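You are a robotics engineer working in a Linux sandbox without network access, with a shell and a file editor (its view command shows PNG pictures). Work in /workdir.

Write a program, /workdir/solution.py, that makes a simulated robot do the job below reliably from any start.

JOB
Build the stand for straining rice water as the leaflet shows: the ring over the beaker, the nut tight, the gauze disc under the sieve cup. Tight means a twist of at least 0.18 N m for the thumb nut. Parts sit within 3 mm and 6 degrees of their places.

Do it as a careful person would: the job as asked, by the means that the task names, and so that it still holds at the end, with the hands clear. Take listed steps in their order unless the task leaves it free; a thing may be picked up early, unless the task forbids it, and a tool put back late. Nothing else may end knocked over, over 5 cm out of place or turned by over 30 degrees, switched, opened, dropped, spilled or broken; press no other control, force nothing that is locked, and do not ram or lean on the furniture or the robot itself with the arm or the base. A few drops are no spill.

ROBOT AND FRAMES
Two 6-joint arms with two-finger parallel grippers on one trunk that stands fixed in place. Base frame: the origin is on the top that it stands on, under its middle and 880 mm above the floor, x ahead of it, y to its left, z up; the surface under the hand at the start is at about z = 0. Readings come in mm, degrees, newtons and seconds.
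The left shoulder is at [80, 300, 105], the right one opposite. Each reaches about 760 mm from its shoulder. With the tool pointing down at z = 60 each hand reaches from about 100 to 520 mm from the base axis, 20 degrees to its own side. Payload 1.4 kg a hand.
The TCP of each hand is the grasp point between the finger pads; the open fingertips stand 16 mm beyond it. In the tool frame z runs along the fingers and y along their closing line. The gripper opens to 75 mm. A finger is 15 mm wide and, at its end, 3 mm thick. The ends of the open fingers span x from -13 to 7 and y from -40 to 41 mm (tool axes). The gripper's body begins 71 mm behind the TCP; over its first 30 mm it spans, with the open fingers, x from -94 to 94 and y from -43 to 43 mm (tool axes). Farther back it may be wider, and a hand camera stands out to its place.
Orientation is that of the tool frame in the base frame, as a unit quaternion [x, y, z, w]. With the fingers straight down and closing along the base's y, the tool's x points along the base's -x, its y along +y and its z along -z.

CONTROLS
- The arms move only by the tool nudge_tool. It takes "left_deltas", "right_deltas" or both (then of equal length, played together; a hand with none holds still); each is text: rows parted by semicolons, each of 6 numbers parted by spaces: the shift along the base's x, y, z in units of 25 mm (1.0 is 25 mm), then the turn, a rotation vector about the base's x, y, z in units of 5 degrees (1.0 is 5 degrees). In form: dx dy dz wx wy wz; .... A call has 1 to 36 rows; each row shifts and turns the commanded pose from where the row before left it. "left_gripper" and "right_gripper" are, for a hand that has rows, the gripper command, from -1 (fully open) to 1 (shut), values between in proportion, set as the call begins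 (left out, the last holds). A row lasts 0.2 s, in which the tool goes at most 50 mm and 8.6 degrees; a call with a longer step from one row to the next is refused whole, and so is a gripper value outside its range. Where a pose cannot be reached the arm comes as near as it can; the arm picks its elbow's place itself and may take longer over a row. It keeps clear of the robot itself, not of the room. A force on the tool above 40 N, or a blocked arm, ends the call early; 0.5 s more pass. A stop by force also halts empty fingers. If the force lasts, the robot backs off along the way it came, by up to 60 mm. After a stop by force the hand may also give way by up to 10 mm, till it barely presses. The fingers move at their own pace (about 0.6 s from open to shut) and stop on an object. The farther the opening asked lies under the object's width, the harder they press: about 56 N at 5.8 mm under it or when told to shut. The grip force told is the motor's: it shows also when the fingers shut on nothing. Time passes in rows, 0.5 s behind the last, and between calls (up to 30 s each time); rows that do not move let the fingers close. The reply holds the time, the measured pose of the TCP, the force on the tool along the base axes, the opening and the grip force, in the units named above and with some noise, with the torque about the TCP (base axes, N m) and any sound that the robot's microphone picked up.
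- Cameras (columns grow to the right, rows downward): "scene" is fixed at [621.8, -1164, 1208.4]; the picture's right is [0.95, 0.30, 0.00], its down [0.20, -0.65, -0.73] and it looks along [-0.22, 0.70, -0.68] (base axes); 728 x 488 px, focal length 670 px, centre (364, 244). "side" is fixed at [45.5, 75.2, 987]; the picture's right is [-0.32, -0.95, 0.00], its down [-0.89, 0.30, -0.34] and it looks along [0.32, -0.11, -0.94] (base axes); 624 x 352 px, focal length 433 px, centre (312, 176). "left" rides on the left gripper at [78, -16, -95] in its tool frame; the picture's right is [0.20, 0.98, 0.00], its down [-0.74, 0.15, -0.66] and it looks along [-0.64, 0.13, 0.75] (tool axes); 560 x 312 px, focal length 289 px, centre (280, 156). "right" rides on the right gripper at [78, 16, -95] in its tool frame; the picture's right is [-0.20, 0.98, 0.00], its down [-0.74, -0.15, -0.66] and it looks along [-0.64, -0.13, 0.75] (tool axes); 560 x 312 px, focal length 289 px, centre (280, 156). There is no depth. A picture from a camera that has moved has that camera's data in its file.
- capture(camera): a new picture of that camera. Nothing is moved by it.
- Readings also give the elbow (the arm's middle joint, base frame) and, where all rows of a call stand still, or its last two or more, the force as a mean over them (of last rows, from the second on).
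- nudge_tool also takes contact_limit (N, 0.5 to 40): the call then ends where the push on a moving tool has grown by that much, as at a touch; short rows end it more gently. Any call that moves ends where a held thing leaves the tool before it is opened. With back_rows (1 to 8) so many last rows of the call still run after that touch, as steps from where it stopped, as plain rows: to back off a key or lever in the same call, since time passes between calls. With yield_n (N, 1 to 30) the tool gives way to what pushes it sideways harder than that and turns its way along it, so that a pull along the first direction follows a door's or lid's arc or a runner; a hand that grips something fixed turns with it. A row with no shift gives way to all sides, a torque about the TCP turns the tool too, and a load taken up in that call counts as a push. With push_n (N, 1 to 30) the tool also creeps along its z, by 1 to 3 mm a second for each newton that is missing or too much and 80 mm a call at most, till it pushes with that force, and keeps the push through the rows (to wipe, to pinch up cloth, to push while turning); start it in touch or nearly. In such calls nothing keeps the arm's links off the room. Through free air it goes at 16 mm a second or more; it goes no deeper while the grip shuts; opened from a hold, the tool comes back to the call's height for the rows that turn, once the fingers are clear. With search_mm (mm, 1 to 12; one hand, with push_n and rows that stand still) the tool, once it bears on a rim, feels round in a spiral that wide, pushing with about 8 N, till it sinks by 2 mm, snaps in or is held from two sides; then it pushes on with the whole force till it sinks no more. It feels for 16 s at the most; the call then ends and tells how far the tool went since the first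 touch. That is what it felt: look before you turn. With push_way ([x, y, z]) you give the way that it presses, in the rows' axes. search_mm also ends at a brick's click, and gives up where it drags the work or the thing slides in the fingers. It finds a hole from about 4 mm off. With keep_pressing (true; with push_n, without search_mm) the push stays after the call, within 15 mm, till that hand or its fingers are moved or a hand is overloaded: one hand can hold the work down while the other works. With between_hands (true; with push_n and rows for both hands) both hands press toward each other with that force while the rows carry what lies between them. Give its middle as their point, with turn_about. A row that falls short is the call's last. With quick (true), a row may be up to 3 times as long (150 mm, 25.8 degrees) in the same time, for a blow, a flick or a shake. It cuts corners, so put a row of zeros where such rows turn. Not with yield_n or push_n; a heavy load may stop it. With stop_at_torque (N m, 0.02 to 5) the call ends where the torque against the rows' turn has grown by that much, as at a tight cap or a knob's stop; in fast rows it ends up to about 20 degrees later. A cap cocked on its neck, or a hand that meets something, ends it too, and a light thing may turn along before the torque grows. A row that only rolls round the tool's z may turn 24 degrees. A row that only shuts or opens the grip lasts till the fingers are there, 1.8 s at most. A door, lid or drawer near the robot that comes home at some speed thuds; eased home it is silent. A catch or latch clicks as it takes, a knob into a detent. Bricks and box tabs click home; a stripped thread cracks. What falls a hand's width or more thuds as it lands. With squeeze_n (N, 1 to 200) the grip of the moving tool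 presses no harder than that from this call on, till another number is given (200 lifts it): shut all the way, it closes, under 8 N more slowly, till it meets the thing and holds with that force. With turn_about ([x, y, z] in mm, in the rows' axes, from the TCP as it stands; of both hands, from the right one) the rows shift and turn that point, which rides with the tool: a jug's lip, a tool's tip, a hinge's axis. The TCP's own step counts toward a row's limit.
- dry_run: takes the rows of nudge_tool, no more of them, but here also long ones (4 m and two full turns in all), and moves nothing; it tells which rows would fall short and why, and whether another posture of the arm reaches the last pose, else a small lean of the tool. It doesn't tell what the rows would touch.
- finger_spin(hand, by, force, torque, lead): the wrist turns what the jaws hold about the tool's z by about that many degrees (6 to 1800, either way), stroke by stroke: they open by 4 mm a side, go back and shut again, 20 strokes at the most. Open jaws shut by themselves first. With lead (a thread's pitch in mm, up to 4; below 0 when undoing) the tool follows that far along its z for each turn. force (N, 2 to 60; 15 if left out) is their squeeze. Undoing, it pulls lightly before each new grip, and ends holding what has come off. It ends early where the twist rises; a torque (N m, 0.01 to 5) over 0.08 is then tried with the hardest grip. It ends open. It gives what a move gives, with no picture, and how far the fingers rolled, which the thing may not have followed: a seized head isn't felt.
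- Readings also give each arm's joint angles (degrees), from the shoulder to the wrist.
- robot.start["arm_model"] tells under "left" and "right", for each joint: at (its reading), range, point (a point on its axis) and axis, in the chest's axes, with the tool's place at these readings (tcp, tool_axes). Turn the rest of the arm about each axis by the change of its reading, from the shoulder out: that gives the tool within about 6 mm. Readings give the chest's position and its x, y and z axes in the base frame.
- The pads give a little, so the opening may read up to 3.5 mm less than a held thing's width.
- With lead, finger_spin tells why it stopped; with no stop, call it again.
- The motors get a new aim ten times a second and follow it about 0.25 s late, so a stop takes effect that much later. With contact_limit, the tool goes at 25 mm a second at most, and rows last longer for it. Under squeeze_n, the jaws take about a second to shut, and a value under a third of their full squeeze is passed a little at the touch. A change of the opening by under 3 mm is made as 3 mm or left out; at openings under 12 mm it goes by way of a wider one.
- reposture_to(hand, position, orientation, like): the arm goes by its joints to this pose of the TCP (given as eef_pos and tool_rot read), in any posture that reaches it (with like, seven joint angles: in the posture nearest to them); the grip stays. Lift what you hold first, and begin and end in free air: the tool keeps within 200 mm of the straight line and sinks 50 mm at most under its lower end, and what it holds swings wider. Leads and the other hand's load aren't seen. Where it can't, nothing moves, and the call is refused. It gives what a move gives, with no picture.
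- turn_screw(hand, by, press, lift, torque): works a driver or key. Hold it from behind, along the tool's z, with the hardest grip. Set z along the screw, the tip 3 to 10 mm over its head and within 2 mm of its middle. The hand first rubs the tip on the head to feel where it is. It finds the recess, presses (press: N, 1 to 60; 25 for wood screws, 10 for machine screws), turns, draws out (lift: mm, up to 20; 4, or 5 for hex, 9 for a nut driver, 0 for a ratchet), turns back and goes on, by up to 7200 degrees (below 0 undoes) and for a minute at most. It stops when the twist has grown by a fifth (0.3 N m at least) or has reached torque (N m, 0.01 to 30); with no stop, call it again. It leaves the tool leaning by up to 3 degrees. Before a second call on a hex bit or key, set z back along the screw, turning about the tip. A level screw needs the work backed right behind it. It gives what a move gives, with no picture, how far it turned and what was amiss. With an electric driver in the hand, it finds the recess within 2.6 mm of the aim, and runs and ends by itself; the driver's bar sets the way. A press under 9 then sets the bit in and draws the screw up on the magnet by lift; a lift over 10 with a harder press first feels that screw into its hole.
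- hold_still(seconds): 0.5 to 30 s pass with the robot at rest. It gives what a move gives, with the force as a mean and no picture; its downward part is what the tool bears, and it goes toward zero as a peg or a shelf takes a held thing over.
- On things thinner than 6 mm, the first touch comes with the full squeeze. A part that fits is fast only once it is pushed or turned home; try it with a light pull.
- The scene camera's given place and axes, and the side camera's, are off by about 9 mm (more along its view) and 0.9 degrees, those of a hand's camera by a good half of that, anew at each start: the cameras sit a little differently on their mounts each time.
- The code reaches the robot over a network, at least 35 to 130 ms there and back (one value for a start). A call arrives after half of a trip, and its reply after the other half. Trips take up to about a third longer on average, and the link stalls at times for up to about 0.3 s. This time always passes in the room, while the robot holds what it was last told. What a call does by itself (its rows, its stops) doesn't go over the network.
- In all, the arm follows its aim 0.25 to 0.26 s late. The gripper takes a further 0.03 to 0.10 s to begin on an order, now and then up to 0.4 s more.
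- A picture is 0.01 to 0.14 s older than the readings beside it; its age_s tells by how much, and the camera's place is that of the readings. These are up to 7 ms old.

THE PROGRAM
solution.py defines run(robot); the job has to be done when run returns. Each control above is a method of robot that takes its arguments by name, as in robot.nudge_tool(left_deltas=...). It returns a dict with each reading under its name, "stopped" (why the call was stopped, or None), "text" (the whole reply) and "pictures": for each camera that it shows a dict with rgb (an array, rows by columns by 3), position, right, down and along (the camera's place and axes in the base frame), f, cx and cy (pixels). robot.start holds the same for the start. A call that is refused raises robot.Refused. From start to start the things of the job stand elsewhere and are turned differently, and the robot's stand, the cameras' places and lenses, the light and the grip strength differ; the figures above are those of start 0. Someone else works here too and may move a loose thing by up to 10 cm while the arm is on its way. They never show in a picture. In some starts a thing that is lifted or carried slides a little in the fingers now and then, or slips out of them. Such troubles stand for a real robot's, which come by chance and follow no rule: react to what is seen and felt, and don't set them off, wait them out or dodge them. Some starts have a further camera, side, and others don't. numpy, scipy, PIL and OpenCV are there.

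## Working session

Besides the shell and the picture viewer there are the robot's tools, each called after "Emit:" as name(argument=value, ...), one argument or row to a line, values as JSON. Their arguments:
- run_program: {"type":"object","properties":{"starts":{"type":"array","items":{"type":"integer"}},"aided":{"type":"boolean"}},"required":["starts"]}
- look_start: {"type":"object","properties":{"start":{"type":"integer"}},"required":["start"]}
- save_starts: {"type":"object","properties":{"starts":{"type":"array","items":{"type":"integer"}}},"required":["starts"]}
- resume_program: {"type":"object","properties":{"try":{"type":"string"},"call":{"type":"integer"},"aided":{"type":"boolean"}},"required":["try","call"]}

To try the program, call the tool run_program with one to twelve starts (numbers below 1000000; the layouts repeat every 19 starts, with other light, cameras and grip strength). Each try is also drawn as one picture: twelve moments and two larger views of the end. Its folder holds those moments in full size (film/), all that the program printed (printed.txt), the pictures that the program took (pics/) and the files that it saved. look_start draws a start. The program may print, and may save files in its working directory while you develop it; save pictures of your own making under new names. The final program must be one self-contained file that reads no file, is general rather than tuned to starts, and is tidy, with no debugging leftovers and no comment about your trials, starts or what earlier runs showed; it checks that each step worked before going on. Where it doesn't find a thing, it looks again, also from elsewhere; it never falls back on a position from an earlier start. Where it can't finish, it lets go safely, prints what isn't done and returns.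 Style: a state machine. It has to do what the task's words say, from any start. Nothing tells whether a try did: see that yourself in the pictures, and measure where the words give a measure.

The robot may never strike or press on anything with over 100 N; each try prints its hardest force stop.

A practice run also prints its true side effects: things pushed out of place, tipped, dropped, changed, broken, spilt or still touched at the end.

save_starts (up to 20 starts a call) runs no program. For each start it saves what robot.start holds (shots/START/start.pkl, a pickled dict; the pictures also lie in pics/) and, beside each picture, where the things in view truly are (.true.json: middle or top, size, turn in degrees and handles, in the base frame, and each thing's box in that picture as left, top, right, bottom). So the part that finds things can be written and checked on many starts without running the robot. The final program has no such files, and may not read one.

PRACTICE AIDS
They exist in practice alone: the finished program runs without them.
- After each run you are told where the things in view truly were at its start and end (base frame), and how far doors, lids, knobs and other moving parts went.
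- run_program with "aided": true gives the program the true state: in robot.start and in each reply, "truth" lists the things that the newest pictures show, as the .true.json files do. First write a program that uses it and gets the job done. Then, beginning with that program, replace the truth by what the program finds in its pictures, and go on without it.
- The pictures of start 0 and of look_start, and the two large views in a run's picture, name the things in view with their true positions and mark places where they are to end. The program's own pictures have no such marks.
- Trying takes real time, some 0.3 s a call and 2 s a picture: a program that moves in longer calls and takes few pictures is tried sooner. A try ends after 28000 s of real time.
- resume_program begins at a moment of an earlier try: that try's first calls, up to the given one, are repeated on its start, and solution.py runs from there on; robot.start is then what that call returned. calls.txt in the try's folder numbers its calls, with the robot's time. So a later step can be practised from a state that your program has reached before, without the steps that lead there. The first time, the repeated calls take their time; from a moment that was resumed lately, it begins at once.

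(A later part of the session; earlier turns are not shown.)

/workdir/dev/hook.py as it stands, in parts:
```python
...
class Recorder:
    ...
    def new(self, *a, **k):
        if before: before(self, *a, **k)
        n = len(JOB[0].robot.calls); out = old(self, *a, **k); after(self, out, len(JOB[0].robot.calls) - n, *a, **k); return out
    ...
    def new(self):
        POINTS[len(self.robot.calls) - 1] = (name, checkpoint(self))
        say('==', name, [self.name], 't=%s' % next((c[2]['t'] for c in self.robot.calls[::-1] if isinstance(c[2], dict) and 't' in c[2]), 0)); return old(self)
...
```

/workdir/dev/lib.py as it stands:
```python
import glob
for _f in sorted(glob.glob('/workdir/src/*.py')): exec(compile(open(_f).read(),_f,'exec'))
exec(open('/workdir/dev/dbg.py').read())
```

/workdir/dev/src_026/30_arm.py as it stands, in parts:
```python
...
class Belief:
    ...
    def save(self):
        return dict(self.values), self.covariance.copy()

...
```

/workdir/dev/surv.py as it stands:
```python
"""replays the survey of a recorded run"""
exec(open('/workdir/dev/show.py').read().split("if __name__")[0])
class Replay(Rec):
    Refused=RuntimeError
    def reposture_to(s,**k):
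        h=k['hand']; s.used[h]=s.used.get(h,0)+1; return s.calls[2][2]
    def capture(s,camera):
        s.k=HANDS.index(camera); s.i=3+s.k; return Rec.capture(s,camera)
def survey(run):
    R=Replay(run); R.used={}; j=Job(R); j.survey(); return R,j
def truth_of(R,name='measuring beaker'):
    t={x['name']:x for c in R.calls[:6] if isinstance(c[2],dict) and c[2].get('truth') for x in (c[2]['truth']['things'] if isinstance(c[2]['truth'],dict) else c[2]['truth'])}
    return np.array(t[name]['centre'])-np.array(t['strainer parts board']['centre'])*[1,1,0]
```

Emit:
run_program(
  starts=[38,40,43,45,50,56],
  aided=true,
)

```text
start 38: the program ran to its end; ended at 525 s after 148 calls; force stops 0; side effects: none; picture: runs/028_start38/film.png
truly, at the start (base frame, mm): square post middle [503.0, 35.0, 91.0], turned -90.0 degrees; measuring beaker middle [257.0, 137.0, 55.0], turned 13.0 degrees; ring arm middle [285.0, -5.0, 30.0], turned -90.0 degrees; filter cone middle [490.0, 150.0, 60.0], turned -90.0 degrees; gauze disc middle [382.0, 150.0, 21.0], turned -90.0 degrees; sieve cup middle [415.0, -157.0, 29.0], turned 0.0 degrees; sieve lid middle [229.0, -149.0, 27.0], turned 77.0 degrees; thumb nut middle [526.0, -133.0, 20.0], turned 75.0 degrees; saucepan middle [353.0, -321.0, 42.0], turned -175.0 degrees; kitchen scale middle [290.0, 315.0, 9.0], turned -88.0 degrees; kitchen scale tare button middle [206.0, 257.0, 19.0], slid to -0.0 (shut 0.0, open 2.0); plastic jar middle [455.0, 488.0, 309.0], turned -90.0 degrees; steel bowl middle [325.0, -565.0, 26.0], turned -90.0 degrees; stand foot middle [405.0, -5.0, 40.0], turned -90.0 degrees; strainer parts board middle [385.0, -5.0, 35.0], turned -90.0 degrees; jar lid middle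 [455.0, 488.0, 372.0], turned -90.0 degrees
truly, at the end (base frame, mm): square post middle [513.0, 38.0, 45.0], turned -96.0 degrees; measuring beaker middle [257.0, 137.0, 55.0], turned 13.0 degrees; ring arm middle [285.0, -5.0, 30.0], turned -90.0 degrees; filter cone middle [490.0, 150.0, 60.0], turned -90.0 degrees; gauze disc middle [382.0, 150.0, 21.0], turned -90.0 degrees; sieve cup middle [415.0, -157.0, 29.0], turned 0.0 degrees; sieve lid middle [229.0, -149.0, 26.0], turned 77.0 degrees; thumb nut middle [526.0, -133.0, 20.0], turned 75.0 degrees; kitchen scale tare button middle [206.0, 257.0, 19.0], slid to -0.0 (shut 0.0, open 2.0); kitchen scale middle [290.0, 315.0, 9.0], turned -88.0 degrees; saucepan middle [353.0, -321.0, 42.0], turned -175.0 degrees; steel bowl middle [325.0, -565.0, 26.0], turned -90.0 degrees; plastic jar middle [455.0, 488.0, 309.0], turned -90.0 degrees; jar lid middle [455.0, 488.0, 372.0], turned -90.0 degrees; top drawer unit drawer middle [152.0, -525.0, -125.0], slid to 0.0 (shut 0.0, open 475.0); stand foot middle [405.0, -5.0, 40.0], turned -90.0 degrees
truly, parts that move: kitchen scale tare button slides from 0 (shut) to 2 (open) mm: -0 at the start, -0 to -0 on the way, -0 at the end; top drawer unit drawer slides from 0 (shut) to 475 (open) mm: 0 at the start, 0 to 0 on the way, 0 at the end
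dropping post [ 70.  43. 100.]
post: injected
post: no way to grip and place it
post: no way to grip and place it
post: no way to grip and place it
post: no way to grip and place it
post: no way to grip and place it
post: no way to grip and place it
post: no way to grip and place it
Not done: post, beaker, ring, nut, cone, disc, cup, lid
calls 149 pictures 31 cpu 178

start 40: the program ran to its end; ended at 1643 s after 494 calls; force stops 0; side effects: none; picture: runs/028_start40/film.png
truly, at the start (base frame, mm): square post middle [453.0, -15.0, 91.0], turned -90.0 degrees; measuring beaker middle [242.0, 79.0, 55.0], turned 61.0 degrees; ring arm middle [235.0, -55.0, 30.0], turned -90.0 degrees; filter cone middle [440.0, 100.0, 60.0], turned -90.0 degrees; gauze disc middle [332.0, 100.0, 21.0], turned -90.0 degrees; sieve cup middle [365.0, -207.0, 29.0], turned 0.0 degrees; sieve lid middle [212.0, -202.0, 28.0], turned 7.0 degrees; thumb nut middle [480.0, -155.0, 20.0], turned 62.0 degrees; saucepan middle [303.0, -371.0, 42.0], turned -175.0 degrees; kitchen scale middle [240.0, 265.0, 9.0], turned -88.0 degrees; kitchen scale tare button middle [156.0, 207.0, 19.0], slid to -0.0 (shut 0.0, open 2.0); stand foot middle [355.0, -55.0, 40.0], turned -90.0 degrees; strainer parts board middle [335.0, -55.0, 35.0], turned -90.0 degrees; plastic jar middle [405.0, 438.0, 309.0], turned -90.0 degrees; strainer leaflet middle [616.0, -80.0, 133.0], turned -91.0 degrees; jar lid middle [405.0, 438.0, 372.0], turned -90.0 degrees
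truly, at the end (base frame, mm): square post middle [355.0, -9.0, 105.0], turned -90.0 degrees; measuring beaker middle [355.0, -83.0, 69.0], turned -66.0 degrees; ring arm middle [263.0, -78.0, 26.0], turned -93.0 degrees; filter cone middle [440.0, 100.0, 60.0], turned -90.0 degrees; gauze disc middle [332.0, 100.0, 21.0], turned -90.0 degrees; sieve cup middle [364.0, -214.0, 29.0], turned -11.0 degrees; sieve lid middle [212.0, -202.0, 28.0], turned 7.0 degrees; thumb nut middle [481.0, -155.0, 20.0], turned 62.0 degrees; kitchen scale middle [240.0, 265.0, 9.0], turned -88.0 degrees; kitchen scale tare button middle [156.0, 207.0, 19.0], slid to -0.0 (shut 0.0, open 2.0); saucepan middle [303.0, -371.0, 42.0], turned -175.0 degrees; plastic jar middle [405.0, 438.0, 309.0], turned -90.0 degrees; steel bowl middle [275.0, -615.0, 26.0], turned -90.0 degrees; jar lid middle [405.0, 438.0, 372.0], turned -90.0 degrees; stand foot middle [355.0, -55.0, 40.0], turned -90.0 degrees; strainer parts board middle [335.0, -55.0, 35.0], turned -90.0 degrees
truly, parts that move: kitchen scale tare button slides from 0 (shut) to 2 (open) mm: -0 at the start, -0 to -0 on the way, -0 at the end
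dropping post [80. 51. 87.]
post: injected
dropping beaker [129. -20. 425.]
beaker: injected
dropping ring [-72.  26. 133.]
ring: injected
ring: no way to grip and place it
ring: no way to grip and place it
ring: no way to grip and place it
ring: no way to grip and place it
ring: no way to grip and place it
ring: no way to grip and place it
ring: no way to grip and place it
Not done: ring, nut, cone, disc, cup, lid
calls 495 pictures 106 cpu 635

start 43: the program ran to its end; ended at 161 s after 74 calls; force stops 0; side effects: none; picture: runs/028_start43/film.png
truly, at the start (base frame, mm): square post middle [503.0, 85.0, 91.0], turned -90.0 degrees; measuring beaker middle [239.0, 193.0, 55.0], turned 38.0 degrees; ring arm middle [285.0, 45.0, 30.0], turned -90.0 degrees; filter cone middle [490.0, 200.0, 60.0], turned -90.0 degrees; gauze disc middle [374.0, 239.0, 21.0], turned 93.0 degrees; sieve cup middle [415.0, -107.0, 29.0], turned 0.0 degrees; sieve lid middle [248.0, -104.0, 28.0], turned -90.0 degrees; thumb nut middle [525.0, -44.0, 20.0], turned -62.0 degrees; saucepan middle [353.0, -271.0, 42.0], turned -175.0 degrees; kitchen scale middle [290.0, 365.0, 9.0], turned -88.0 degrees; kitchen scale tare button middle [206.0, 307.0, 19.0], slid to -0.0 (shut 0.0, open 2.0); steel bowl middle [325.0, -515.0, 26.0], turned -90.0 degrees; stand foot middle [405.0, 45.0, 40.0], turned -90.0 degrees; strainer parts board middle [385.0, 45.0, 35.0], turned -90.0 degrees; funnel middle [615.0, -500.0, 41.0], turned -50.0 degrees; plastic jar middle [455.0, 538.0, 309.0], turned -90.0 degrees
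truly, at the end (base frame, mm): square post middle [327.0, 95.0, 63.0], turned -89.0 degrees; measuring beaker middle [239.0, 193.0, 55.0], turned 38.0 degrees; ring arm middle [285.0, 46.0, 30.0], turned -90.0 degrees; filter cone middle [490.0, 200.0, 60.0], turned -90.0 degrees; gauze disc middle [374.0, 239.0, 21.0], turned 93.0 degrees; sieve cup middle [415.0, -107.0, 29.0], turned 0.0 degrees; sieve lid middle [248.0, -104.0, 28.0], turned -90.0 degrees; thumb nut middle [525.0, -44.0, 20.0], turned -62.0 degrees; stand foot middle [405.0, 45.0, 40.0], turned -90.0 degrees; strainer parts board middle [385.0, 45.0, 35.0], turned -90.0 degrees; steel bowl middle [325.0, -515.0, 26.0], turned -90.0 degrees; kitchen scale tare button middle [206.0, 307.0, 19.0], slid to -0.0 (shut 0.0, open 2.0); saucepan middle [353.0, -271.0, 42.0], turned -175.0 degrees; kitchen scale middle [290.0, 365.0, 9.0], turned -88.0 degrees; strainer leaflet middle [675.0, 0.0, 133.0], turned -93.0 degrees; strainer middle [303.0, -672.0, 20.0], turned -170.0 degrees
truly, parts that move: kitchen scale tare button slides from 0 (shut) to 2 (open) mm: -0 at the start, -0 to -0 on the way, -0 at the end
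dropping post [33. 46. 92.]
post: injected
post: no way to grip and place it
post: no way to grip and place it
post: no way to grip and place it
post: no way to grip and place it
post: no way to grip and place it
post: no way to grip and place it
post: no way to grip and place it
post: no way to grip and place it
post: no way to grip and place it
post: no way to grip and place it
post: no way to grip and place it
Not done: post, beaker, ring, nut, cone, disc, cup, lid
calls 75 pictures 23 cpu 62

start 45: the program ran to its end; ended at 545 s after 157 calls; force stops 0; side effects: none; picture: runs/028_start45/film.png
truly, at the start (base frame, mm): square post middle [453.0, -15.0, 91.0], turned -90.0 degrees; measuring beaker middle [195.0, 102.0, 55.0], turned 70.0 degrees; ring arm middle [235.0, -55.0, 30.0], turned -90.0 degrees; filter cone middle [440.0, 100.0, 60.0], turned -90.0 degrees; gauze disc middle [328.0, 135.0, 21.0], turned 88.0 degrees; sieve cup middle [365.0, -207.0, 29.0], turned 0.0 degrees; sieve lid middle [235.0, -207.0, 28.0], turned -90.0 degrees; thumb nut middle [460.0, -187.0, 20.0], turned 90.0 degrees; saucepan middle [303.0, -371.0, 42.0], turned -175.0 degrees; kitchen scale middle [240.0, 265.0, 9.0], turned -88.0 degrees; kitchen scale tare button middle [156.0, 207.0, 19.0], slid to -0.0 (shut 0.0, open 2.0); stand foot middle [355.0, -55.0, 40.0], turned -90.0 degrees; strainer parts board middle [335.0, -55.0, 35.0], turned -90.0 degrees; plastic jar middle [405.0, 438.0, 309.0], turned -90.0 degrees; strainer leaflet middle [631.0, 49.0, 133.0], turned -88.0 degrees; jar lid middle [405.0, 438.0, 372.0], turned -90.0 degrees
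truly, at the end (base frame, mm): square post middle [444.0, 49.0, 23.0], turned -98.0 degrees; measuring beaker middle [195.0, 102.0, 55.0], turned 70.0 degrees; ring arm middle [235.0, -55.0, 30.0], turned -90.0 degrees; filter cone middle [440.0, 101.0, 60.0], turned -90.0 degrees; gauze disc middle [328.0, 135.0, 21.0], turned 88.0 degrees; sieve cup middle [365.0, -207.0, 29.0], turned 0.0 degrees; sieve lid middle [235.0, -207.0, 28.0], turned -90.0 degrees; thumb nut middle [460.0, -187.0, 20.0], turned 90.0 degrees; kitchen scale middle [240.0, 265.0, 9.0], turned -88.0 degrees; kitchen scale tare button middle [156.0, 207.0, 19.0], slid to -0.0 (shut 0.0, open 2.0); saucepan middle [303.0, -371.0, 42.0], turned -175.0 degrees; plastic jar middle [405.0, 438.0, 309.0], turned -90.0 degrees; steel bowl middle [275.0, -615.0, 26.0], turned -90.0 degrees; jar lid middle [405.0, 438.0, 372.0], turned -90.0 degrees; stand foot middle [355.0, -55.0, 40.0], turned -90.0 degrees; strainer parts board middle [335.0, -55.0, 35.0], turned -90.0 degrees
truly, parts that move: kitchen scale tare button slides from 0 (shut) to 2 (open) mm: -0 at the start, -0 to -0 on the way, -0 at the end; top drawer unit drawer slides from 0 (shut) to 475 (open) mm: 0 at the start, 0 to 0 on the way, 0 at the end
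dropping post [ 48.  59. 102.]
post: injected
post: no way to grip and place it
post: no way to grip and place it
post: no way to grip and place it
post: no way to grip and place it
post: no way to grip and place it
post: no way to grip and place it
post: no way to grip and place it
Not done: post, beaker, ring, nut, cone, disc, cup, lid
calls 158 pictures 33 cpu 177

start 50: the program ran to its end; ended at 729 s after 197 calls; force stops 0; side effects: none; picture: runs/028_start50/film.png
truly, at the start (base frame, mm): square post middle [503.0, 85.0, 91.0], turned -90.0 degrees; measuring beaker middle [263.0, 182.0, 55.0], turned -99.0 degrees; ring arm middle [285.0, 45.0, 30.0], turned -90.0 degrees; filter cone middle [490.0, 200.0, 60.0], turned -90.0 degrees; gauze disc middle [393.0, 175.0, 21.0], turned -100.0 degrees; sieve cup middle [415.0, -107.0, 29.0], turned 0.0 degrees; sieve lid middle [268.0, -100.0, 28.0], turned -69.0 degrees; thumb nut middle [533.0, -75.0, 20.0], turned 124.0 degrees; saucepan middle [353.0, -271.0, 42.0], turned -175.0 degrees; kitchen scale middle [290.0, 365.0, 9.0], turned -88.0 degrees; kitchen scale tare button middle [206.0, 307.0, 19.0], slid to -0.0 (shut 0.0, open 2.0); steel bowl middle [325.0, -515.0, 26.0], turned -90.0 degrees; stand foot middle [405.0, 45.0, 40.0], turned -90.0 degrees; strainer parts board middle [385.0, 45.0, 35.0], turned -90.0 degrees; funnel middle [615.0, -500.0, 41.0], turned -50.0 degrees; plastic jar middle [455.0, 538.0, 309.0], turned -90.0 degrees
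truly, at the end (base frame, mm): square post middle [330.0, 101.0, 64.0], turned -97.0 degrees; measuring beaker middle [301.0, 152.0, 55.0], turned -99.0 degrees; ring arm middle [285.0, 45.0, 30.0], turned -90.0 degrees; filter cone middle [490.0, 200.0, 60.0], turned -90.0 degrees; gauze disc middle [393.0, 175.0, 21.0], turned -100.0 degrees; sieve cup middle [415.0, -107.0, 29.0], turned 0.0 degrees; sieve lid middle [268.0, -100.0, 28.0], turned -69.0 degrees; thumb nut middle [533.0, -75.0, 20.0], turned 124.0 degrees; kitchen scale tare button middle [206.0, 307.0, 19.0], slid to -0.0 (shut 0.0, open 2.0); kitchen scale middle [290.0, 365.0, 9.0], turned -88.0 degrees; steel bowl middle [325.0, -515.0, 26.0], turned -90.0 degrees; saucepan middle [353.0, -271.0, 42.0], turned -175.0 degrees; plastic jar middle [455.0, 538.0, 309.0], turned -90.0 degrees; strainer middle [303.0, -672.0, 20.0], turned -170.0 degrees; steel tumbler middle [485.0, -585.0, 48.0], turned -90.0 degrees; stand foot middle [405.0, 45.0, 40.0], turned -90.0 degrees
truly, parts that move: kitchen scale tare button slides from 0 (shut) to 2 (open) mm: -0 at the start, -0 to -0 on the way, -0 at the end
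dropping post [33. 47. 90.]
post: injected
post: no way to grip and place it
post: no way to grip and place it
post: no way to grip and place it
post: no way to grip and place it
post: no way to grip and place it
post: no way to grip and place it
post: no way to grip and place it
Not done: post, beaker, ring, nut, cone, disc, cup, lid
calls 198 pictures 40 cpu 233

start 56: the program ran to its end; ended at 551 s after 154 calls; force stops 0; side effects: none; picture: runs/028_start56/film.png
truly, at the start (base frame, mm): square post middle [503.0, -15.0, 91.0], turned -90.0 degrees; measuring beaker middle [252.0, 114.0, 55.0], turned -30.0 degrees; ring arm middle [285.0, -55.0, 30.0], turned -90.0 degrees; filter cone middle [490.0, 100.0, 60.0], turned -90.0 degrees; gauze disc middle [368.0, 113.0, 21.0], turned -155.0 degrees; sieve cup middle [415.0, -207.0, 29.0], turned 0.0 degrees; sieve lid middle [276.0, -214.0, 28.0], turned -178.0 degrees; thumb nut middle [546.0, -66.0, 14.0], turned 106.0 degrees; saucepan middle [353.0, -371.0, 42.0], turned -175.0 degrees; kitchen scale middle [290.0, 265.0, 9.0], turned -88.0 degrees; kitchen scale tare button middle [206.0, 207.0, 19.0], slid to -0.0 (shut 0.0, open 2.0); plastic jar middle [455.0, 438.0, 309.0], turned -90.0 degrees; stand foot middle [405.0, -55.0, 40.0], turned -90.0 degrees; strainer parts board middle [385.0, -55.0, 35.0], turned -90.0 degrees; jar lid middle [455.0, 438.0, 372.0], turned -90.0 degrees; steel bowl middle [325.0, -615.0, 26.0], turned -90.0 degrees
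truly, at the end (base frame, mm): square post middle [417.0, 55.0, 35.0], turned 90.0 degrees; measuring beaker middle [252.0, 114.0, 55.0], turned -30.0 degrees; ring arm middle [285.0, -54.0, 30.0], turned -90.0 degrees; filter cone middle [490.0, 100.0, 60.0], turned -90.0 degrees; gauze disc middle [368.0, 113.0, 21.0], turned -155.0 degrees; sieve cup middle [415.0, -207.0, 29.0], turned 0.0 degrees; sieve lid middle [276.0, -214.0, 28.0], turned -178.0 degrees; thumb nut middle [546.0, -66.0, 14.0], turned 106.0 degrees; kitchen scale tare button middle [206.0, 207.0, 19.0], slid to -0.0 (shut 0.0, open 2.0); kitchen scale middle [290.0, 265.0, 9.0], turned -88.0 degrees; saucepan middle [353.0, -371.0, 42.0], turned -175.0 degrees; plastic jar middle [455.0, 438.0, 309.0], turned -90.0 degrees; steel bowl middle [325.0, -615.0, 26.0], turned -90.0 degrees; jar lid middle [455.0, 438.0, 372.0], turned -90.0 degrees; top drawer unit drawer middle [152.0, -575.0, -125.0], slid to 0.0 (shut 0.0, open 475.0); stand foot middle [405.0, -55.0, 40.0], turned -90.0 degrees
truly, parts that move: kitchen scale tare button slides from 0 (shut) to 2 (open) mm: -0 at the start, -0 to -0 on the way, -0 at the end; top drawer unit drawer slides from 0 (shut) to 475 (open) mm: 0 at the start, 0 to 0 on the way, 0 at the end
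dropping post [88. 52. 79.]
post: injected
post: no way to grip and place it
post: no way to grip and place it
post: no way to grip and place it
post: no way to grip and place it
post: no way to grip and place it
post: no way to grip and place it
post: no way to grip and place it
Not done: post, beaker, ring, nut, cone, disc, cup, lid
calls 155 pictures 35 cpu 200
```

```bash
cd /workdir && export OMP_NUM_THREADS=1 OPENBLAS_NUM_THREADS=1 && for s in 38 43 45 50 56; do ./L 028_start$s 20 70 150 | grep -E "search post True|== choose" | head -4; done; ./L 028_start40 0 500 150 | grep -E "DROP|True \[|plan|DONE" | sed -n 9,60p | cut -c1-130
```

```text
 35 search post True [238.6 19.2 11 -125.6 3.6 125.6] TRUE [128 43 45] t90 y-96.0 err [31.8 -19.3 -34] t90 | post=0.06(0.1) post=0.08(0.1) post=0.21(0
 37 search post True [74.7 34.9 14.7 -8.8 81.4 -15.4] TRUE [128 43 45] t90 y-96.0 err [24.7 -12.4 -18.6] t82 | post=0.16(0.5) post=0.14(0.4) post=0.19
 37 == choose ['post'] t=89.6
 45 search post True [228.4 49 23 -124.8 5.2 124.9] TRUE [128 43 45] t90 y-96.0 err [21.7 12.5 -22] t90 | post=0.09(0.2) post=0.10(0.1) post=0.22(0.7)
 37 search post True [24.4 59.3 23 125 4.9 -125] TRUE [-57 45 63] t105 y-89.0 err [2.6 8.1 -40] t90 | post=0.25(0.7) post=0.15(0.5) post=0.25(0.7) pos
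 44 search post True [-102.6 46.7 48.2 6.9 74.3 11.2] TRUE [-57 45 63] t105 y-89.0 err [30.5 3.3 6.3] t74 | post=0.11(0.3) post=0.20(0.6) post=0.48(1.
 44 == choose ['post'] t=99.4
 49 search post True [-101.9 45.2 49.2 2.4 75.2 5.9] TRUE [-57 45 63] t105 y-89.0 err [31.5 2.4 6.3] t75 | post=0.07(0.2) post=0.07(0.2) post=0.21(0.6
 34 search post True [32.2 114.5 23 5.9 89.9 -5.9] TRUE [109 104 23] t90 y-98.0 err [1.5 0.2 -0.1] t90 | post=0.11(0.2) post=0.09(0.2) post=0.57(1.7) 
 41 search post True [31.7 115.3 22.6 7.1 89.3 -5.3] TRUE [109 104 23] t90 y-98.0 err [1 0.4 0.2] t90 | post=0.37(1.1) post=0.16(0.5) post=0.17(0.5) p
 41 == choose ['post'] t=98.8
 51 search post True [31.7 114 23.1 5.8 89.9 -5.8] TRUE [109 104 23] t90 y-98.0 err [1 -0.1 0] t90 | post=0.11(0.2) post=0.10(0.2) post=0.67(2.0) post
 20 search post True [118.3 40.5 12 0 0.1 1.6] TRUE [118 40 91] t0 y-90.0 err [0.4 0.5 0] t0 | post=0.40(1.2) post=0.32(1.0) post=0.44(1.3) post=0.48(
 45 search post True [28.5 91.2 23 125.2 4.4 -125.2] TRUE [-55 56 64] t105 y-97.0 err [4.7 29.6 -40.9] t90 | post=0.08(0.2) post=0.05(0.1) post=0.11(0
 55 search post True [-101.5 62 50.6 6.5 74.7 -4.1] TRUE [-55 56 64] t105 y-97.0 err [29.2 -3.8 7.1] t75 | post=0.41(1.2) post=0.21(0.6) post=0.09(0.3
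 55 == choose ['post'] t=145.7
 41 search post True [13.7 140.3 23.1 39.5 83.4 -39.7] TRUE [32 110 35] t92 y90.0 err [31.7 -30.9 -11.7] t90 | post=0.08(0.1) post=0.06(0.0) post=0.45
 49 search post True [80.9 48.5 37.6 -98.2 48.2 96] TRUE [32 110 35] t92 y90.0 err [-0.5 0.1 0.2] t92 | post=0.23(0.7) post=0.43(1.3) post=0.21(0.7) p
 49 == choose ['post'] t=129.7
 52 search post True [16.4 152.1 23 37.7 84.2 -37.6] TRUE [32 110 35] t92 y90.0 err [37 -16.8 -12] t90 | post=0.09(0.2) post=0.11(0.2) post=0.58(1.8) 
 11 search nut True [145.2 -100 12.4 1.5 -1.5 -1.1] TRUE [145 -100 20] t0 y62.0 err [0 -0.2 0.4] t2 | nut=0.32(1.1) nut=0.31(1.0) 
 11 plan right pitch 30 bearing 0 > 0 
 19 search post True [117.8 39.7 12.1 0.1 -0.1 -1.9] TRUE [118 40 91] t0 y-90.0 err [-0.3 -0.4 0.1] t0 | post=0.30(0.9) post=0.20(
 30 plan right pitch 30 bearing -3 > 0 
 31 DROP post 0.53 [79.8 51.1 86.9 1.4 -2.3 0.7]
 43 search post True [77.3 58.7 12.1 0.1 0 87.3] TRUE [84 55 91] t0 y-75.0 err [-6.6 3.6 0.1] t0 | post=0.41(1.3) post=0.32(1.0) p
 51 search post True [83.8 55.3 12.2 -0.1 -0.2 104.5] TRUE [84 55 91] t0 y-75.0 err [-0.5 0.2 0.2] t0 | post=0.10(0.3) post=0.11(0
 51 plan right pitch 30 bearing 15 > 0 
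 54 search post True [84 54.9 12.1 0 0.2 103.5] TRUE [84 55 91] t0 y-75.0 err [0.1 0 0.1] t0 | post=0.30(0.9) post=0.27(0.8) post=
 65 plan right pitch 30 bearing 13 > 0 
 90 DONE post [0.2 0.6 0.2 1.2] TRUE [20 46 105] t0 y-90.0 err [-0.1 -0.2 0.6] t0
 93 plan right pitch 35 bearing 61 > 60 
 99 search beaker True [-93.5 133.8 13.1 0.2 0 2.3] TRUE [-93 134 55] t0 y61.0 err [-0.4 -0.3 0.6] t0 | beak=0.37(1.5) beak=0.36(1
109 plan right pitch 35 bearing 62 > 60 
110 DROP beaker 0.58 [129.1 -20.2 424.8 30.1 -49.4 -12.7]
120 search beaker True [90 -71 37.7 74.4 63.5 -76.8] TRUE [83 -112 39] t88 y156.0 err [0.3 -0.9 0.1] t88 | beak=0.10(0.0) beak=0.0
129 search beaker True [90 -70.7 37.8 74.3 64 -76.8] TRUE [83 -112 39] t88 y156.0 err [0.5 -0.7 0] t88 | beak=0.28(1.1) beak=0.13(
129 plan right pitch 85 bearing 81 > 30 STOP [-63.2 151.2 37.7 108.4 29 -112]
137 search beaker True [89.7 -71.1 38.1 74.5 63 -76] TRUE [83 -112 39] t88 y156.0 err [0.3 -1.1 0.5] t88 | beak=0.13(0.0) beak=0.1
146 plan right pitch 85 bearing 82 > 30 STOP [-63.2 151.2 37.7 108.4 29 -112]
164 plan right pitch 45 bearing 30 > -75 
177 plan right pitch 45 bearing 30 > -75 
203 DONE beaker [0.5 0.4 0.2 0] TRUE [20 -28 69] t0 y-66.0 err [-0.5 -0.1 -0.1] t0
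207 plan left pitch 35 bearing -90 > -90 
213 search ring True [-100.3 49.9 20 0 0 0.1] TRUE [-100 1 30] t0 y-90.0 err [-0.3 -0.6 0.1] t0 | ring=0.21(0.0) ring=0.19(0.0) ri
223 plan left pitch 35 bearing -90 > -89 
224 DROP ring 0.34 [-71.7 26 133 -3.6 -3.4 -1.2]
241 search ring True [173.7 15.6 10.1 34.1 15.4 132.2] TRUE [-72 -23 26] t7 y-93.0 err [280.5 74.1 -24.8] t29 | ring=0.25(0.8) rin
243 search ring True [173.7 15.6 10.2 34.6 15.4 132.5] TRUE [-72 -23 26] t7 y-93.0 err [280.2 74.4 -24.7] t30 | ring=0.33(1.1) rin
246 search ring True [172 21.5 10.4 25.2 13.4 131.6] TRUE [-72 -23 26] t7 y-93.0 err [280.7 78.8 -21.1] t23 | ring=0.07(0.2) ring=
248 search ring True [172.1 21.6 10.5 25 14 130.3] TRUE [-72 -23 26] t7 y-93.0 err [281.4 78 -21.6] t23 | ring=0.21(0.7) ring=0.21
256 search ring True [-31.3 217.4 29.2 -13.9 -46.2 -134.7] TRUE [-72 -23 26] t7 y-93.0 err [9.6 276.7 -13] t37 | ring=0.08(0.3) ri
276 search ring True [-81.1 179.6 68.7 -8.3 -62.1 -150] TRUE [-72 -23 26] t7 y-93.0 err [-24.9 242.8 16.4] t45 | ring=0.36(1.2) ri
291 search ring True [156.7 -115.8 0 0 0 86.2] TRUE [-72 -23 26] t7 y-93.0 err [278.1 -96 -16] t0 | ring=0.73(0.0) ring=0.33(1.1) 
304 search ring True [20 44.5 153.4 2.6 2.8 0.4] TRUE [-72 -23 26] t7 y-93.0 err [92.8 17.6 135.2] t4 | ring=0.07(0.2) ring=0.08(0
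312 search ring True [100.4 -27.2 72.3 19.6 35.6 56.6] TRUE [-72 -23 26] t7 y-93.0 err [211.8 -29.8 27.6] t39 | ring=0.60(2.0) rin
322 search ring True [-107.4 203.9 30.1 -10.8 -37.6 -141.1] TRUE [-72 -23 26] t7 y-93.0 err [-63.7 267.1 -7.6] t30 | ring=0.57(1.9
335 search ring True [-107.5 204.5 29.7 -11 -37.4 -140.6] TRUE [-72 -23 26] t7 y-93.0 err [-64.1 267.5 -7.8] t30 | ring=0.43(1.4) 
346 search ring True [-14.4 172.5 63 -6.6 -52.6 -153.5] TRUE [-72 -23 26] t7 y-93.0 err [41.9 238.7 15.9] t38 | ring=0.18(0.6) rin
363 search ring True [171.7 26.3 10.8 20.1 15.1 124.6] TRUE [-72 -23 26] t7 y-93.0 err [284.3 78.7 -21.2] t20 | ring=0.44(1.5) rin
365 search ring True [170.3 26.4 11.4 12.8 15.1 127.2] TRUE [-72 -23 26] t7 y-93.0 err [282 80.4 -18.2] t16 | ring=0.20(0.7) ring=
373 search ring True [-221.3 219.5 26.8 -20.6 38.7 117.3] TRUE [-72 -23 26] t7 y-93.0 err [-107.4 269.5 -7.1] t36 | ring=0.10(0.3)
388 search ring True [114.5 63.5 97 40.3 40.5 82.4] TRUE [-72 -23 26] t7 y-93.0 err [224.9 85.8 38.2] t52 | ring=0.11(0.4) ring=0.
399 search ring True [-88 162.3 85.8 -7.4 65.2 158.4] TRUE [-72 -23 26] t7 y-93.0 err [-7.9 227 32.6] t45 | ring=0.03(0.1) ring=0.
416 search ring True [157.2 -108.7 9 12 12.1 74.1] TRUE [-72 -23 26] t7 y-93.0 err [277.8 -99 -20.8] t16 | ring=0.10(0.3) ring=0.1
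432 search ring True [19.9 45.6 159.9 -0.1 17.6 -0.5] TRUE [-72 -23 26] t7 y-93.0 err [94.6 19.2 143.6] t18 | ring=0.17(0.6) ring=
442 search ring True [97 73.1 77.2 37.6 26.9 102.4] TRUE [-72 -23 26] t7 y-93.0 err [211.6 111 28.6] t40 | ring=0.21(0.7) ring=0.1
447 search ring True [150.7 34.2 17.4 25 11.5 133.7] TRUE [-72 -23 26] t7 y-93.0 err [258.4 92.7 -12.6] t22 | ring=0.07(0.2) ring=
458 search ring True [20.1 268.4 5 -38.5 9.4 -142.9] TRUE [-72 -23 26] t7 y-93.0 err [73.5 333.3 0] t30 | ring=0.38(1.3) ring=0.04
476 search ring True [23.2 43 160.6 1.7 20 8.5] TRUE [-72 -23 26] t7 y-93.0 err [105.6 17.1 141.3] t20 | ring=0.09(0.3) ring=0.08(
484 search ring True [126.1 4.3 75.3 23.7 46.6 49.9] TRUE [-72 -23 26] t7 y-93.0 err [231.1 -2.1 24.9] t50 | ring=0.32(1.1) ring=0
487 search ring True [164.3 -92.6 12 22.8 27.9 96.8] TRUE [-72 -23 26] t7 y-93.0 err [283 -61.7 -31.5] t32 | ring=0.20(0.7) ring=0
```

```bash
cd /workdir && python3 -c "
from PIL import Image
import glob
ims=[]
for s in (38,43,45,50,56,40):
    im=Image.open('runs/028_start%d/film.png'%s).crop((200,660,520,880)).resize((480,330)); ims.append(im)
W=Image.new('RGB',(1440,660))
for i,im in enumerate(ims): W.paste(im,(i%3*480,i//3*330))
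W.save('v/a.png')"
```

```text
(no output)
```

View /workdir/v/a.png

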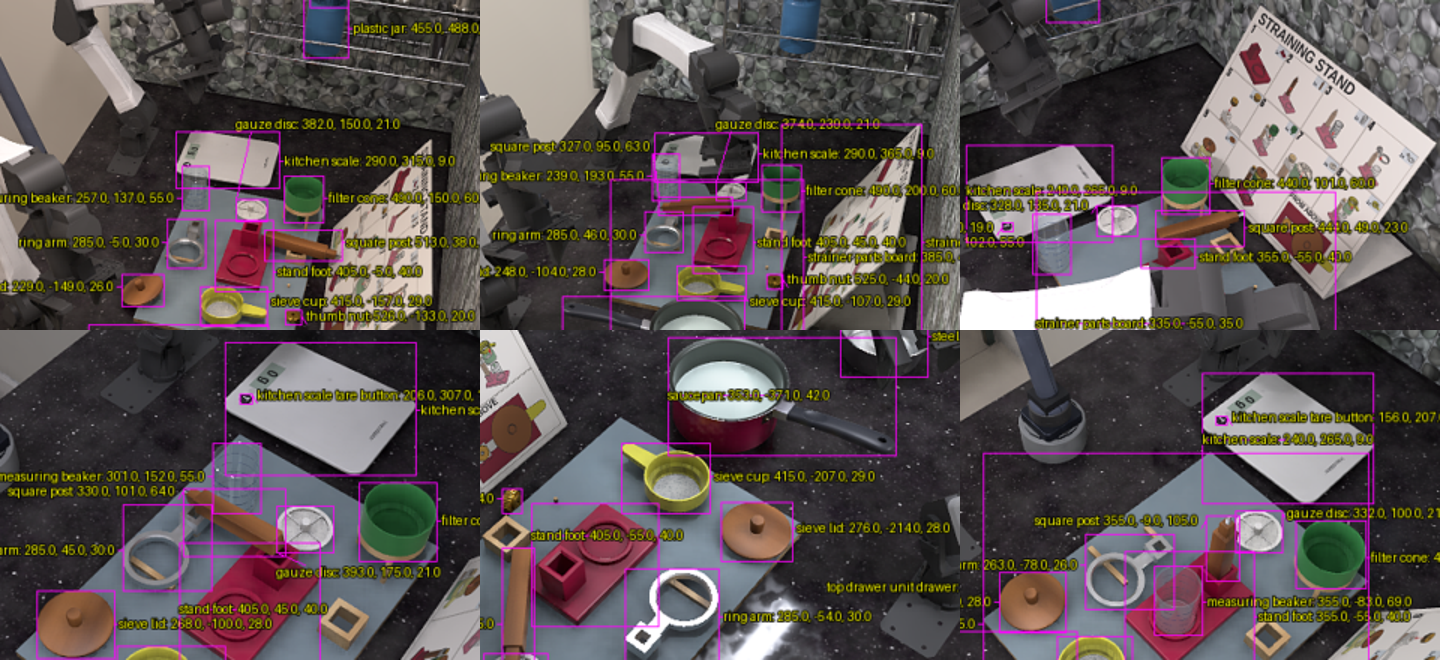

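```bash
cd /workdir && export OMP_NUM_THREADS=1 OPENBLAS_NUM_THREADS=1 && grep -lE "left the tool|no longer in the hand|slid in the" runs/*/printed.txt | while read f; do echo "$(dirname $f | cut -d/ -f2): $(grep -E 'left the tool|no longer in the hand|slid in the' $f | cut -c1-34 | tr '\n' '|')"; done; ls runs | cut -d_ -f2 | sort | uniq -c | awk '{printf "%s:%s ",$2,$1}'; cat dev/tr.py
```

```text
012_start25: nut: the right arm stopped: stoppe|
014_start25: nut: the left arm stopped: stopped|
019_start2: disc: the right arm stopped: stopp|
020_start18: nut: the right arm stopped: stoppe|
023_start18: nut: stopped in row 14 (right hand|
024_start11: post: slid in the fingers|
024_start9: disc: stopped in row 18 (right han|
026_start33: cup: slid in the fingers|
026_start37: beaker: stopped in row 29 (right h|
027_start2: disc: stopped in row 13 (right han|lid: stopped in row 7 (left hand):|
027_start22: disc: stopped in row 9 (right hand|
027_start35: post: slid in the fingers|
027_start37: post: slid in the fingers|
027_start9: ring: stopped in row 15 (right han|
start0:1 start1:4 start11:1 start15:1 start16:1 start18:4 start19:1 start2:4 start20:1 start22:1 start23:1 start24:1 start25:15 start26:1 start27:1 start29:1 start3:3 start30:1 start31:1 start32:1 start33:1 start34:1 start35:1 start36:1 start37:2 start38:1 start4:4 start40:1 start43:1 start44:1 start45:1 start5:2 start50:1 start56:1 start6:1 start7:1 start9:2 """tr.py RUN NAME: changes of a thing's true place over the calls"""
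import sys,glob,pickle
run=sorted(glob.glob('/workdir/runs/%s*'%sys.argv[1]))[0]
calls=pickle.load(open(run+'/calls.pkl','rb'))[0]; last=None; a=int(sys.argv[3]) if len(sys.argv)>3 else 0; b=int(sys.argv[4]) if len(sys.argv)>4 else 9999; prev=0
for i,(n,kw,r) in enumerate(calls):
    if not isinstance(r,dict) or not r.get('truth'): continue
    t=r['truth']; t=t['things'] if isinstance(t,dict) else t
    for x in t:
        if sys.argv[2] in x["name"]:
            now=(x['centre'],x['tilt'],x['yaw'])
            if now!=last and a<=i<=b: print('%d..%d'%(prev,i),*now)
            last=now; prev=i
```

```bash
cd /workdir && export OMP_NUM_THREADS=1 OPENBLAS_NUM_THREADS=1 && cat > /tmp/t.py <<'EOF'
import pickle,glob,re,numpy as np
N={'nut':'thumb nut','disc':'gauze disc','beaker':'measuring beaker','lid':'sieve lid','ring':'ring arm'}
for run,names in (('012_start25',['nut']),('014_start25',['nut']),('019_start2',['disc']),('020_start18',['nut']),('023_start18',['nut']),('024_start9',['disc']),('026_start37',['beaker']),('027_start2',['disc','lid']),('027_start22',['disc']),('027_start9',['ring'])):
    calls=pickle.load(open('runs/%s/calls.pkl'%run,'rb'))[0]
    ev=[i for i,(n,k,r) in enumerate(calls) if isinstance(r,dict) and 'left the tool' in (r.get('stopped') or '')]
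    for i,name in zip(ev,names):
        r=calls[i][2]; h='left' if 'left_deltas' in calls[i][1] else 'right'
        g=max(j for j in range(i) if calls[j][1].get(h+'_gripper',-1)>.9)
        def tr(rng):
            for j in rng:
                x=calls[j][2]
                if isinstance(x,dict) and x.get('truth'):
                    t=x['truth']; t=t['things'] if isinstance(t,dict) else t
                    for y in t:
                        if y['name']==N[name]: return y['centre'],y['tilt']
        # carried time over the run
        print(run,name,'t=%.0f'%r['t'],'since grip %.1f'%(r['t']-calls[g][2]['t']),'from',np.round(calls[g][2][h+'_eef_pos']),'at',np.round(r[h+'_eef_pos']),'w',r[h+'_gripper_width'],'->',tr(range(i+1,len(calls))))
EOF
python3 /tmp/t.py; ./L 027_start35 18 30 210 | grep -v route; ./L 027_start37 20 30 210| grep look
```

```text
012_start25 nut t=281 since grip 151.1 from [311. 115.  83.] at [518. -54.  35.] w 31.9 -> ([517.0, -58.0, 20.0], 0)
014_start25 nut t=670 since grip 6.2 from [397.  37. 192.] at [388.  63. 187.] w 0.0 -> ([407.0, 39.0, 181.0], 1)
019_start2 disc t=776 since grip 6.1 from [329. 102.  42.] at [299. 122. 178.] w 0.0 -> ([289.0, 140.0, 21.0], 0)
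020_start18 nut t=187 since grip 2.7 from [547. -66.  24.] at [548. -66.  51.] w 0.0 -> ([569.0, -60.0, 8.0], 180)
023_start18 nut t=135 since grip 13.8 from [546. -66.  23.] at [ 518. -136.  103.] w 0.4 -> ([512.0, -108.0, 23.0], 25)
024_start9 disc t=864 since grip 8.9 from [324. 155.  45.] at [326.  64. 296.] w 0.0 -> ([299.0, 126.0, 21.0], 0)
026_start37 beaker t=196 since grip 13.6 from [256. 112.  79.] at [407. -84. 126.] w 38.4 -> ([319.0, -36.0, 52.0], 66)
027_start2 disc t=965 since grip 8.3 from [331. 102.  44.] at [341.  46. 342.] w 0.0 -> ([355.0, 74.0, 21.0], 0)
027_start2 lid t=1267 since grip 6.5 from [ 205. -203.   54.] at [ 228. -212.  137.] w 0.0 -> ([223.0, -207.0, 28.0], 0)
027_start22 disc t=864 since grip 9.9 from [366. 132.  43.] at [384. 172. 162.] w 0.0 -> ([385.0, 156.0, 21.0], 0)
027_start9 ring t=272 since grip 8.5 from [233.  47.  46.] at [287.  70. 198.] w 0.0 -> ([272.0, 88.0, 26.0], 7)
 18 jaws l (0, 45) 21.4
 18 == lift ['post'] t=60.0
 19 line l off [0.2 -0.1 -4.5 0.2 0.5 0] F [-3.5 3 -3.2] w 21.1
 20 look l post True misfit [100.3 -2.2 21.8 0 -4 5.7] slip [-1.9 1.2 1.5 -2.4 -4.5 -4.6] TRUE [113 42 116] t6 y-90.0 err [1.8 1.6 10.6] t4 | fix=0.37 fix=0.37 post=0.29(0.9) post=0.40(1.2) post=0.39(1.2)
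 20 == carry ['post'] t=62.6
 20 plan left pitch 30 bearing 1 > 0 
 24 == align ['post'] t=74.3
 26 look rl post True misfit [-3.3 -0.4 51.6 0.8 -1.5 -1.1] slip [5.1 -1.2 9.5 0.2 -2.2 0.9] TRUE [14 44 157] t2 y-91.0 err [0.6 0.5 -0.4] t2 | fix=0.55 fix=0.60 post=0.38(1.1) post=0.38(1.2) post=0.49(1.5)
 26 == recover ['post'] t=74.3
 26 == lift ['post'] t=74.3
 27 line l off [0.8 -0.3 -1.7 0.4 0.4 0] F [-3.2 2.8 -2.8] w 21.1
 28 look l post True misfit [-3.3 0.4 64 1.2 -1 -0.8] slip [5 -1.2 9.7 0.1 -2.2 0.7] TRUE [14 44 170] t2 y-91.0 err [1.3 0.7 -1.1] t2 | fix=0.56 post=0.42(1.3) post=0.44(1.3)
 28 == carry ['post'] t=76.8
 28 plan left pitch 28 bearing 0 > 0 
 23 look r post True misfit [95.1 -7.5 21.6 0.1 -3.8 -3.3] slip [0 1 -0.6 0.6 -4.2 1.7] TRUE [110 39 115] t7 y-93.0 err [-0.1 -0.5 11.4] t4 | fix=0.48 post=0.31(0.9) post=0.30(0.9) post=0.31(0.9)
 28 look lr post True misfit [-0.4 -3.2 48.7 -1.2 -2.7 -1.6] slip [1.7 -0.4 12.3 1.2 -4.2 1.1] TRUE [16 45 153] t2 y-91.0 err [-0.1 -0.4 0.6] t3 | fix=0.49 fix=0.45 post=0.35(1.1) post=0.38(1.2) post=0.49(1.5)
 30 look r post True misfit [-1.3 -4.2 62.7 -1.7 -2.4 -1] slip [1.6 -0.4 12.4 0.8 -4.2 0.6] TRUE [15 44 168] t2 y-91.0 err [0.5 0.2 -0.4] t3 | fix=0.48 post=0.43(1.3)
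```

```bash
cd /workdir && export OMP_NUM_THREADS=1 OPENBLAS_NUM_THREADS=1 && cat dev/srch.py; cat dev/show.py | head -60; ./L 028_start40 224 250 150
```

```text
"""srch.py PART RUN CALL...: all trials of a search (0 = survey)"""
exec(open('/workdir/dev/surv.py').read())
TN={'post':'square post','cone':'filter cone','lid':'sieve lid','nut':'thumb nut','disc':'gauze disc','ring':'ring arm','cup':'sieve cup','beaker':'measuring beaker'}
def trials(j,hands,name,c,top=5,**k):
    TR=[]; old,oldfit=Eyes.rate,Eyes.fit; M=[0]
    def fit(s,*a,**k): M[0]=oldfit(s,*a,**k); return M[0]
    def rate(s,h,n):
        r=old(s,h,n); T=s.belief.pose(n); TR.append((r,M[0],s.agreement(h,n) or 0,norm(place(T,PARTS[n].mesh.centre[2]*Z)-c),tilt(T),np.degrees(np.arctan2(T[1,2],T[0,2])))); return r
    Eyes.rate,Eyes.fit=rate,fit; j.eyes.search(hands,name,**k); Eyes.rate,Eyes.fit=old,oldfit
    out=[]; T=j.belief.pose(name) if name in j.belief else pose()
    head='=> e%.0f t%.0f a%.0f :: '%(norm(place(T,PARTS[name].mesh.centre[2]*Z)-c),tilt(T),np.degrees(np.arctan2(T[1,2],T[0,2])))
    for x in sorted(TR,reverse=True):
        if not any(abs(x[3]-y[3])<1.5 and abs(x[4]-y[4])<10 and (x[4]<10 or abs(wrap(x[5]-y[5]))<15) for y in out): out.append(x)
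    return head+' | '.join('%.2f (%.2f %.2f) e%.0f t%.0f'%x[:5]+(' a%.0f'%x[5] if x[4]>10 else '') for x in out[:top])
if __name__=='__main__':
    name=sys.argv[1]
    for a in sys.argv[2:]:
        if not a.isdigit(): run=a; R=Rec(run); continue
        if a=='0': R0,j=survey(run); hands=HANDS; c=truth_of(R0,TN[name])
        else:
            n=R.at(int(a)); j=R.job(n); hands=n['hands']; c=np.array(n['truth'][TN[name]]['centre'])-np.array(n['truth']['strainer parts board']['centre'])*[1,1,0]
        print(run,a,trials(j,hands,name,c,2))
"""show.py RUN [redo] [zoom=name] CALL...: overlays of the looks that ended at these calls; redo runs the look anew with the present code"""
import sys,os
exec(open('/workdir/dev/lib.py').read())
from PIL import Image
def find(run):
    return run if os.path.isdir(run) else sorted((glob.glob('/workdir/runs/%s'%run) or glob.glob('/workdir/runs/*%s*'%run)))[-1]
class Rec:
    def __init__(s,run):
        s.run=find(run); s.calls,s.snaps=pickle.load(open(s.run+'/calls.pkl','rb')); s.start=s.calls[0][2]
        s.pics=sorted([f for f in glob.glob(s.run+'/pics/*.png') if '/000_' not in f],key=lambda f:int(os.path.basename(f).split('_')[0]))
    def capture(s,camera):
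        r=dict(s.calls[s.i][2]); r['pictures']={camera:dict(r['pictures'][camera],rgb=np.array(Image.open(s.pics[s.k]).convert('RGB')))}; s.i+=1; s.k+=1
        return r
    def at(s,call):
        return min(s.snaps,key=lambda n:abs(n['call']+len(n['hands'])-1-call))
    def job(s,n,redo=False):
        j=Job(s); s.i,s.k=n['call'],n['shot']
        for h in HANDS: vars(j.arms[h]).update(n['arms'][h])
        vars(j.eyes).update({k:__import__('copy').deepcopy(v) for k,v in n['eyes'].items()}); j.belief.holders=dict(n['holders']); j.belief.seen_at=dict(n['seen_at']); j.belief.restore(n['saved'])
        if redo: j.out=j.eyes.look(n['hands'],n['focus'],*n['args'][0],**n['args'][1])
        else:
            for h in n['hands']: j.eyes.capture(h)
            j.belief.restore(n.get('after',n['saved']))
        return j
def overlay(j,h,zoom=None,size=420,dots=True):
    names=[n for n in THINGS if n in j.belief]+list(HANDS); v=j.eyes.views[h]
    pts=[t[1][0] for t in j.eyes.measure([h],names,4 if zoom is None else 3)] if dots else []
    if zoom is None: return paint(v,pts,1.25)
    v.pose=j.belief.camera(h)[0]; px=v.pixels(place(j.belief.pose(zoom),THINGS[zoom].mesh.corners)); px=np.clip(px,0,v.size)
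    c=(px.min(0)+px.max(0))/2; r=max(np.ptp(px,axis=0).max()/2+14,36); k=size/(2*r)
    im=cv2.warpAffine((255*(np.clip(v.raw,0,255)/255)**.75).astype(np.uint8),np.array([[k,0,-(c[0]-r)*k],[0,k,-(c[1]-r)*k]]),(size,size),flags=cv2.INTER_CUBIC)
    cols=((0,255,255),(255,0,255),(255,255,0),(0,255,0),(255,0,0))
    for i,uv in enumerate(pts):
        for x,y in ((uv-c+r)*k).astype(int):
            if 0<=x<size-1 and 0<=y<size-1: im[y:y+2,x:x+2]=cols[i%5]
    return np.ascontiguousarray(im[::-1,::-1])
if __name__=='__main__':
    A=sys.argv[1:]; R=Rec(A[0]); zoom=next((a[5:] for a in A if a.startswith('zoom=')),None); ims,labs=[],[]
    for c in [a for a in A[1:] if a.rstrip('lr').isdigit()]:
        n=R.at(int(c.rstrip('lr'))); j=R.job(n,'redo' in A)
        for h in n['hands']:
            if c[-1] in 'lr' and c[-1]!=h[0]: continue
            ims.append(overlay(j,h,zoom,dots='plain' not in A)); labs.append('%s %s %s'%(c,h,n['focus']))
    mont(ims,'/workdir/v/a.png',min(len(ims),4 if zoom else 2),1,labs)
224 DROP ring 0.34 [-71.7 26 133 -3.6 -3.4 -1.2]
225 SOUND heard: thud
226 == recover ['ring'] t=485.2
228 jaws l (50,) 49.9
229 line l off [0.5 -0.5 -1.6 0.1 0.2 0.1] F [-0.8 0.3 -1.9] w 49.9
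231 jaws l (75,) 74.9
231 == seek ['ring'] t=491.6
231 route l 2 to [-115 311 201] [15 -32 110 78 90 0]
233 route r 2 to [-83 -81 160] [44 1 95 80 87 -31]
236 look r None None | fix=0.48 cup=0.57
236 search ring False | ring=0.14(0.5) ring=0.09(0.3) ring=0.14(0.5) ring=0.05(0.2) ring=0.12(0.4) ring=0.12(0.4)
236 route r 2 to [-131 -329 201] [-30 -32 110 78 90 0]
238 route l 2 to [-110 95 149] [57 3 95 67 89 -3]
241 look l None None | fix=0.52
241 search ring True [173.7 15.6 10.1 34.1 15.4 132.2] TRUE [-72 -23 26] t7 y-93.0 err [280.5 74.1 -24.8] t29 | ring=0.25(0.8) ring=0.52(1.7) ring=0.5
241 route l 2 to [-115 311 201] [15 -32 110 78 90 0]
243 search ring True [173.7 15.6 10.2 34.6 15.4 132.5] TRUE [-72 -23 26] t7 y-93.0 err [280.2 74.4 -24.7] t30 | ring=0.33(1.1) ring=0.12(0.4) ring=0.1
243 == choose ['ring'] t=522.0
243 == recover ['ring'] t=522.0
243 == seek ['ring'] t=522.0
243 route l 3 to [-218 188 149] [71 -24 117 76 99 40]
246 look l None None | fix=0.50
246 search ring True [172 21.5 10.4 25.2 13.4 131.6] TRUE [-72 -23 26] t7 y-93.0 err [280.7 78.8 -21.1] t23 | ring=0.07(0.2) ring=0.07(0.2) ring=0.27(
246 route l 3 to [-115 311 201] [15 -32 110 78 90 0]
248 search ring True [172.1 21.6 10.5 25 14 130.3] TRUE [-72 -23 26] t7 y-93.0 err [281.4 78 -21.6] t23 | ring=0.21(0.7) ring=0.21(0.7) ring=0.17(0.6)
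248 == choose ['ring'] t=538.5
248 == recover ['ring'] t=538.5
248 == seek ['ring'] t=538.5
248 route l 3 to [-95 182 137] [56 0 103 80 94 -64]
```

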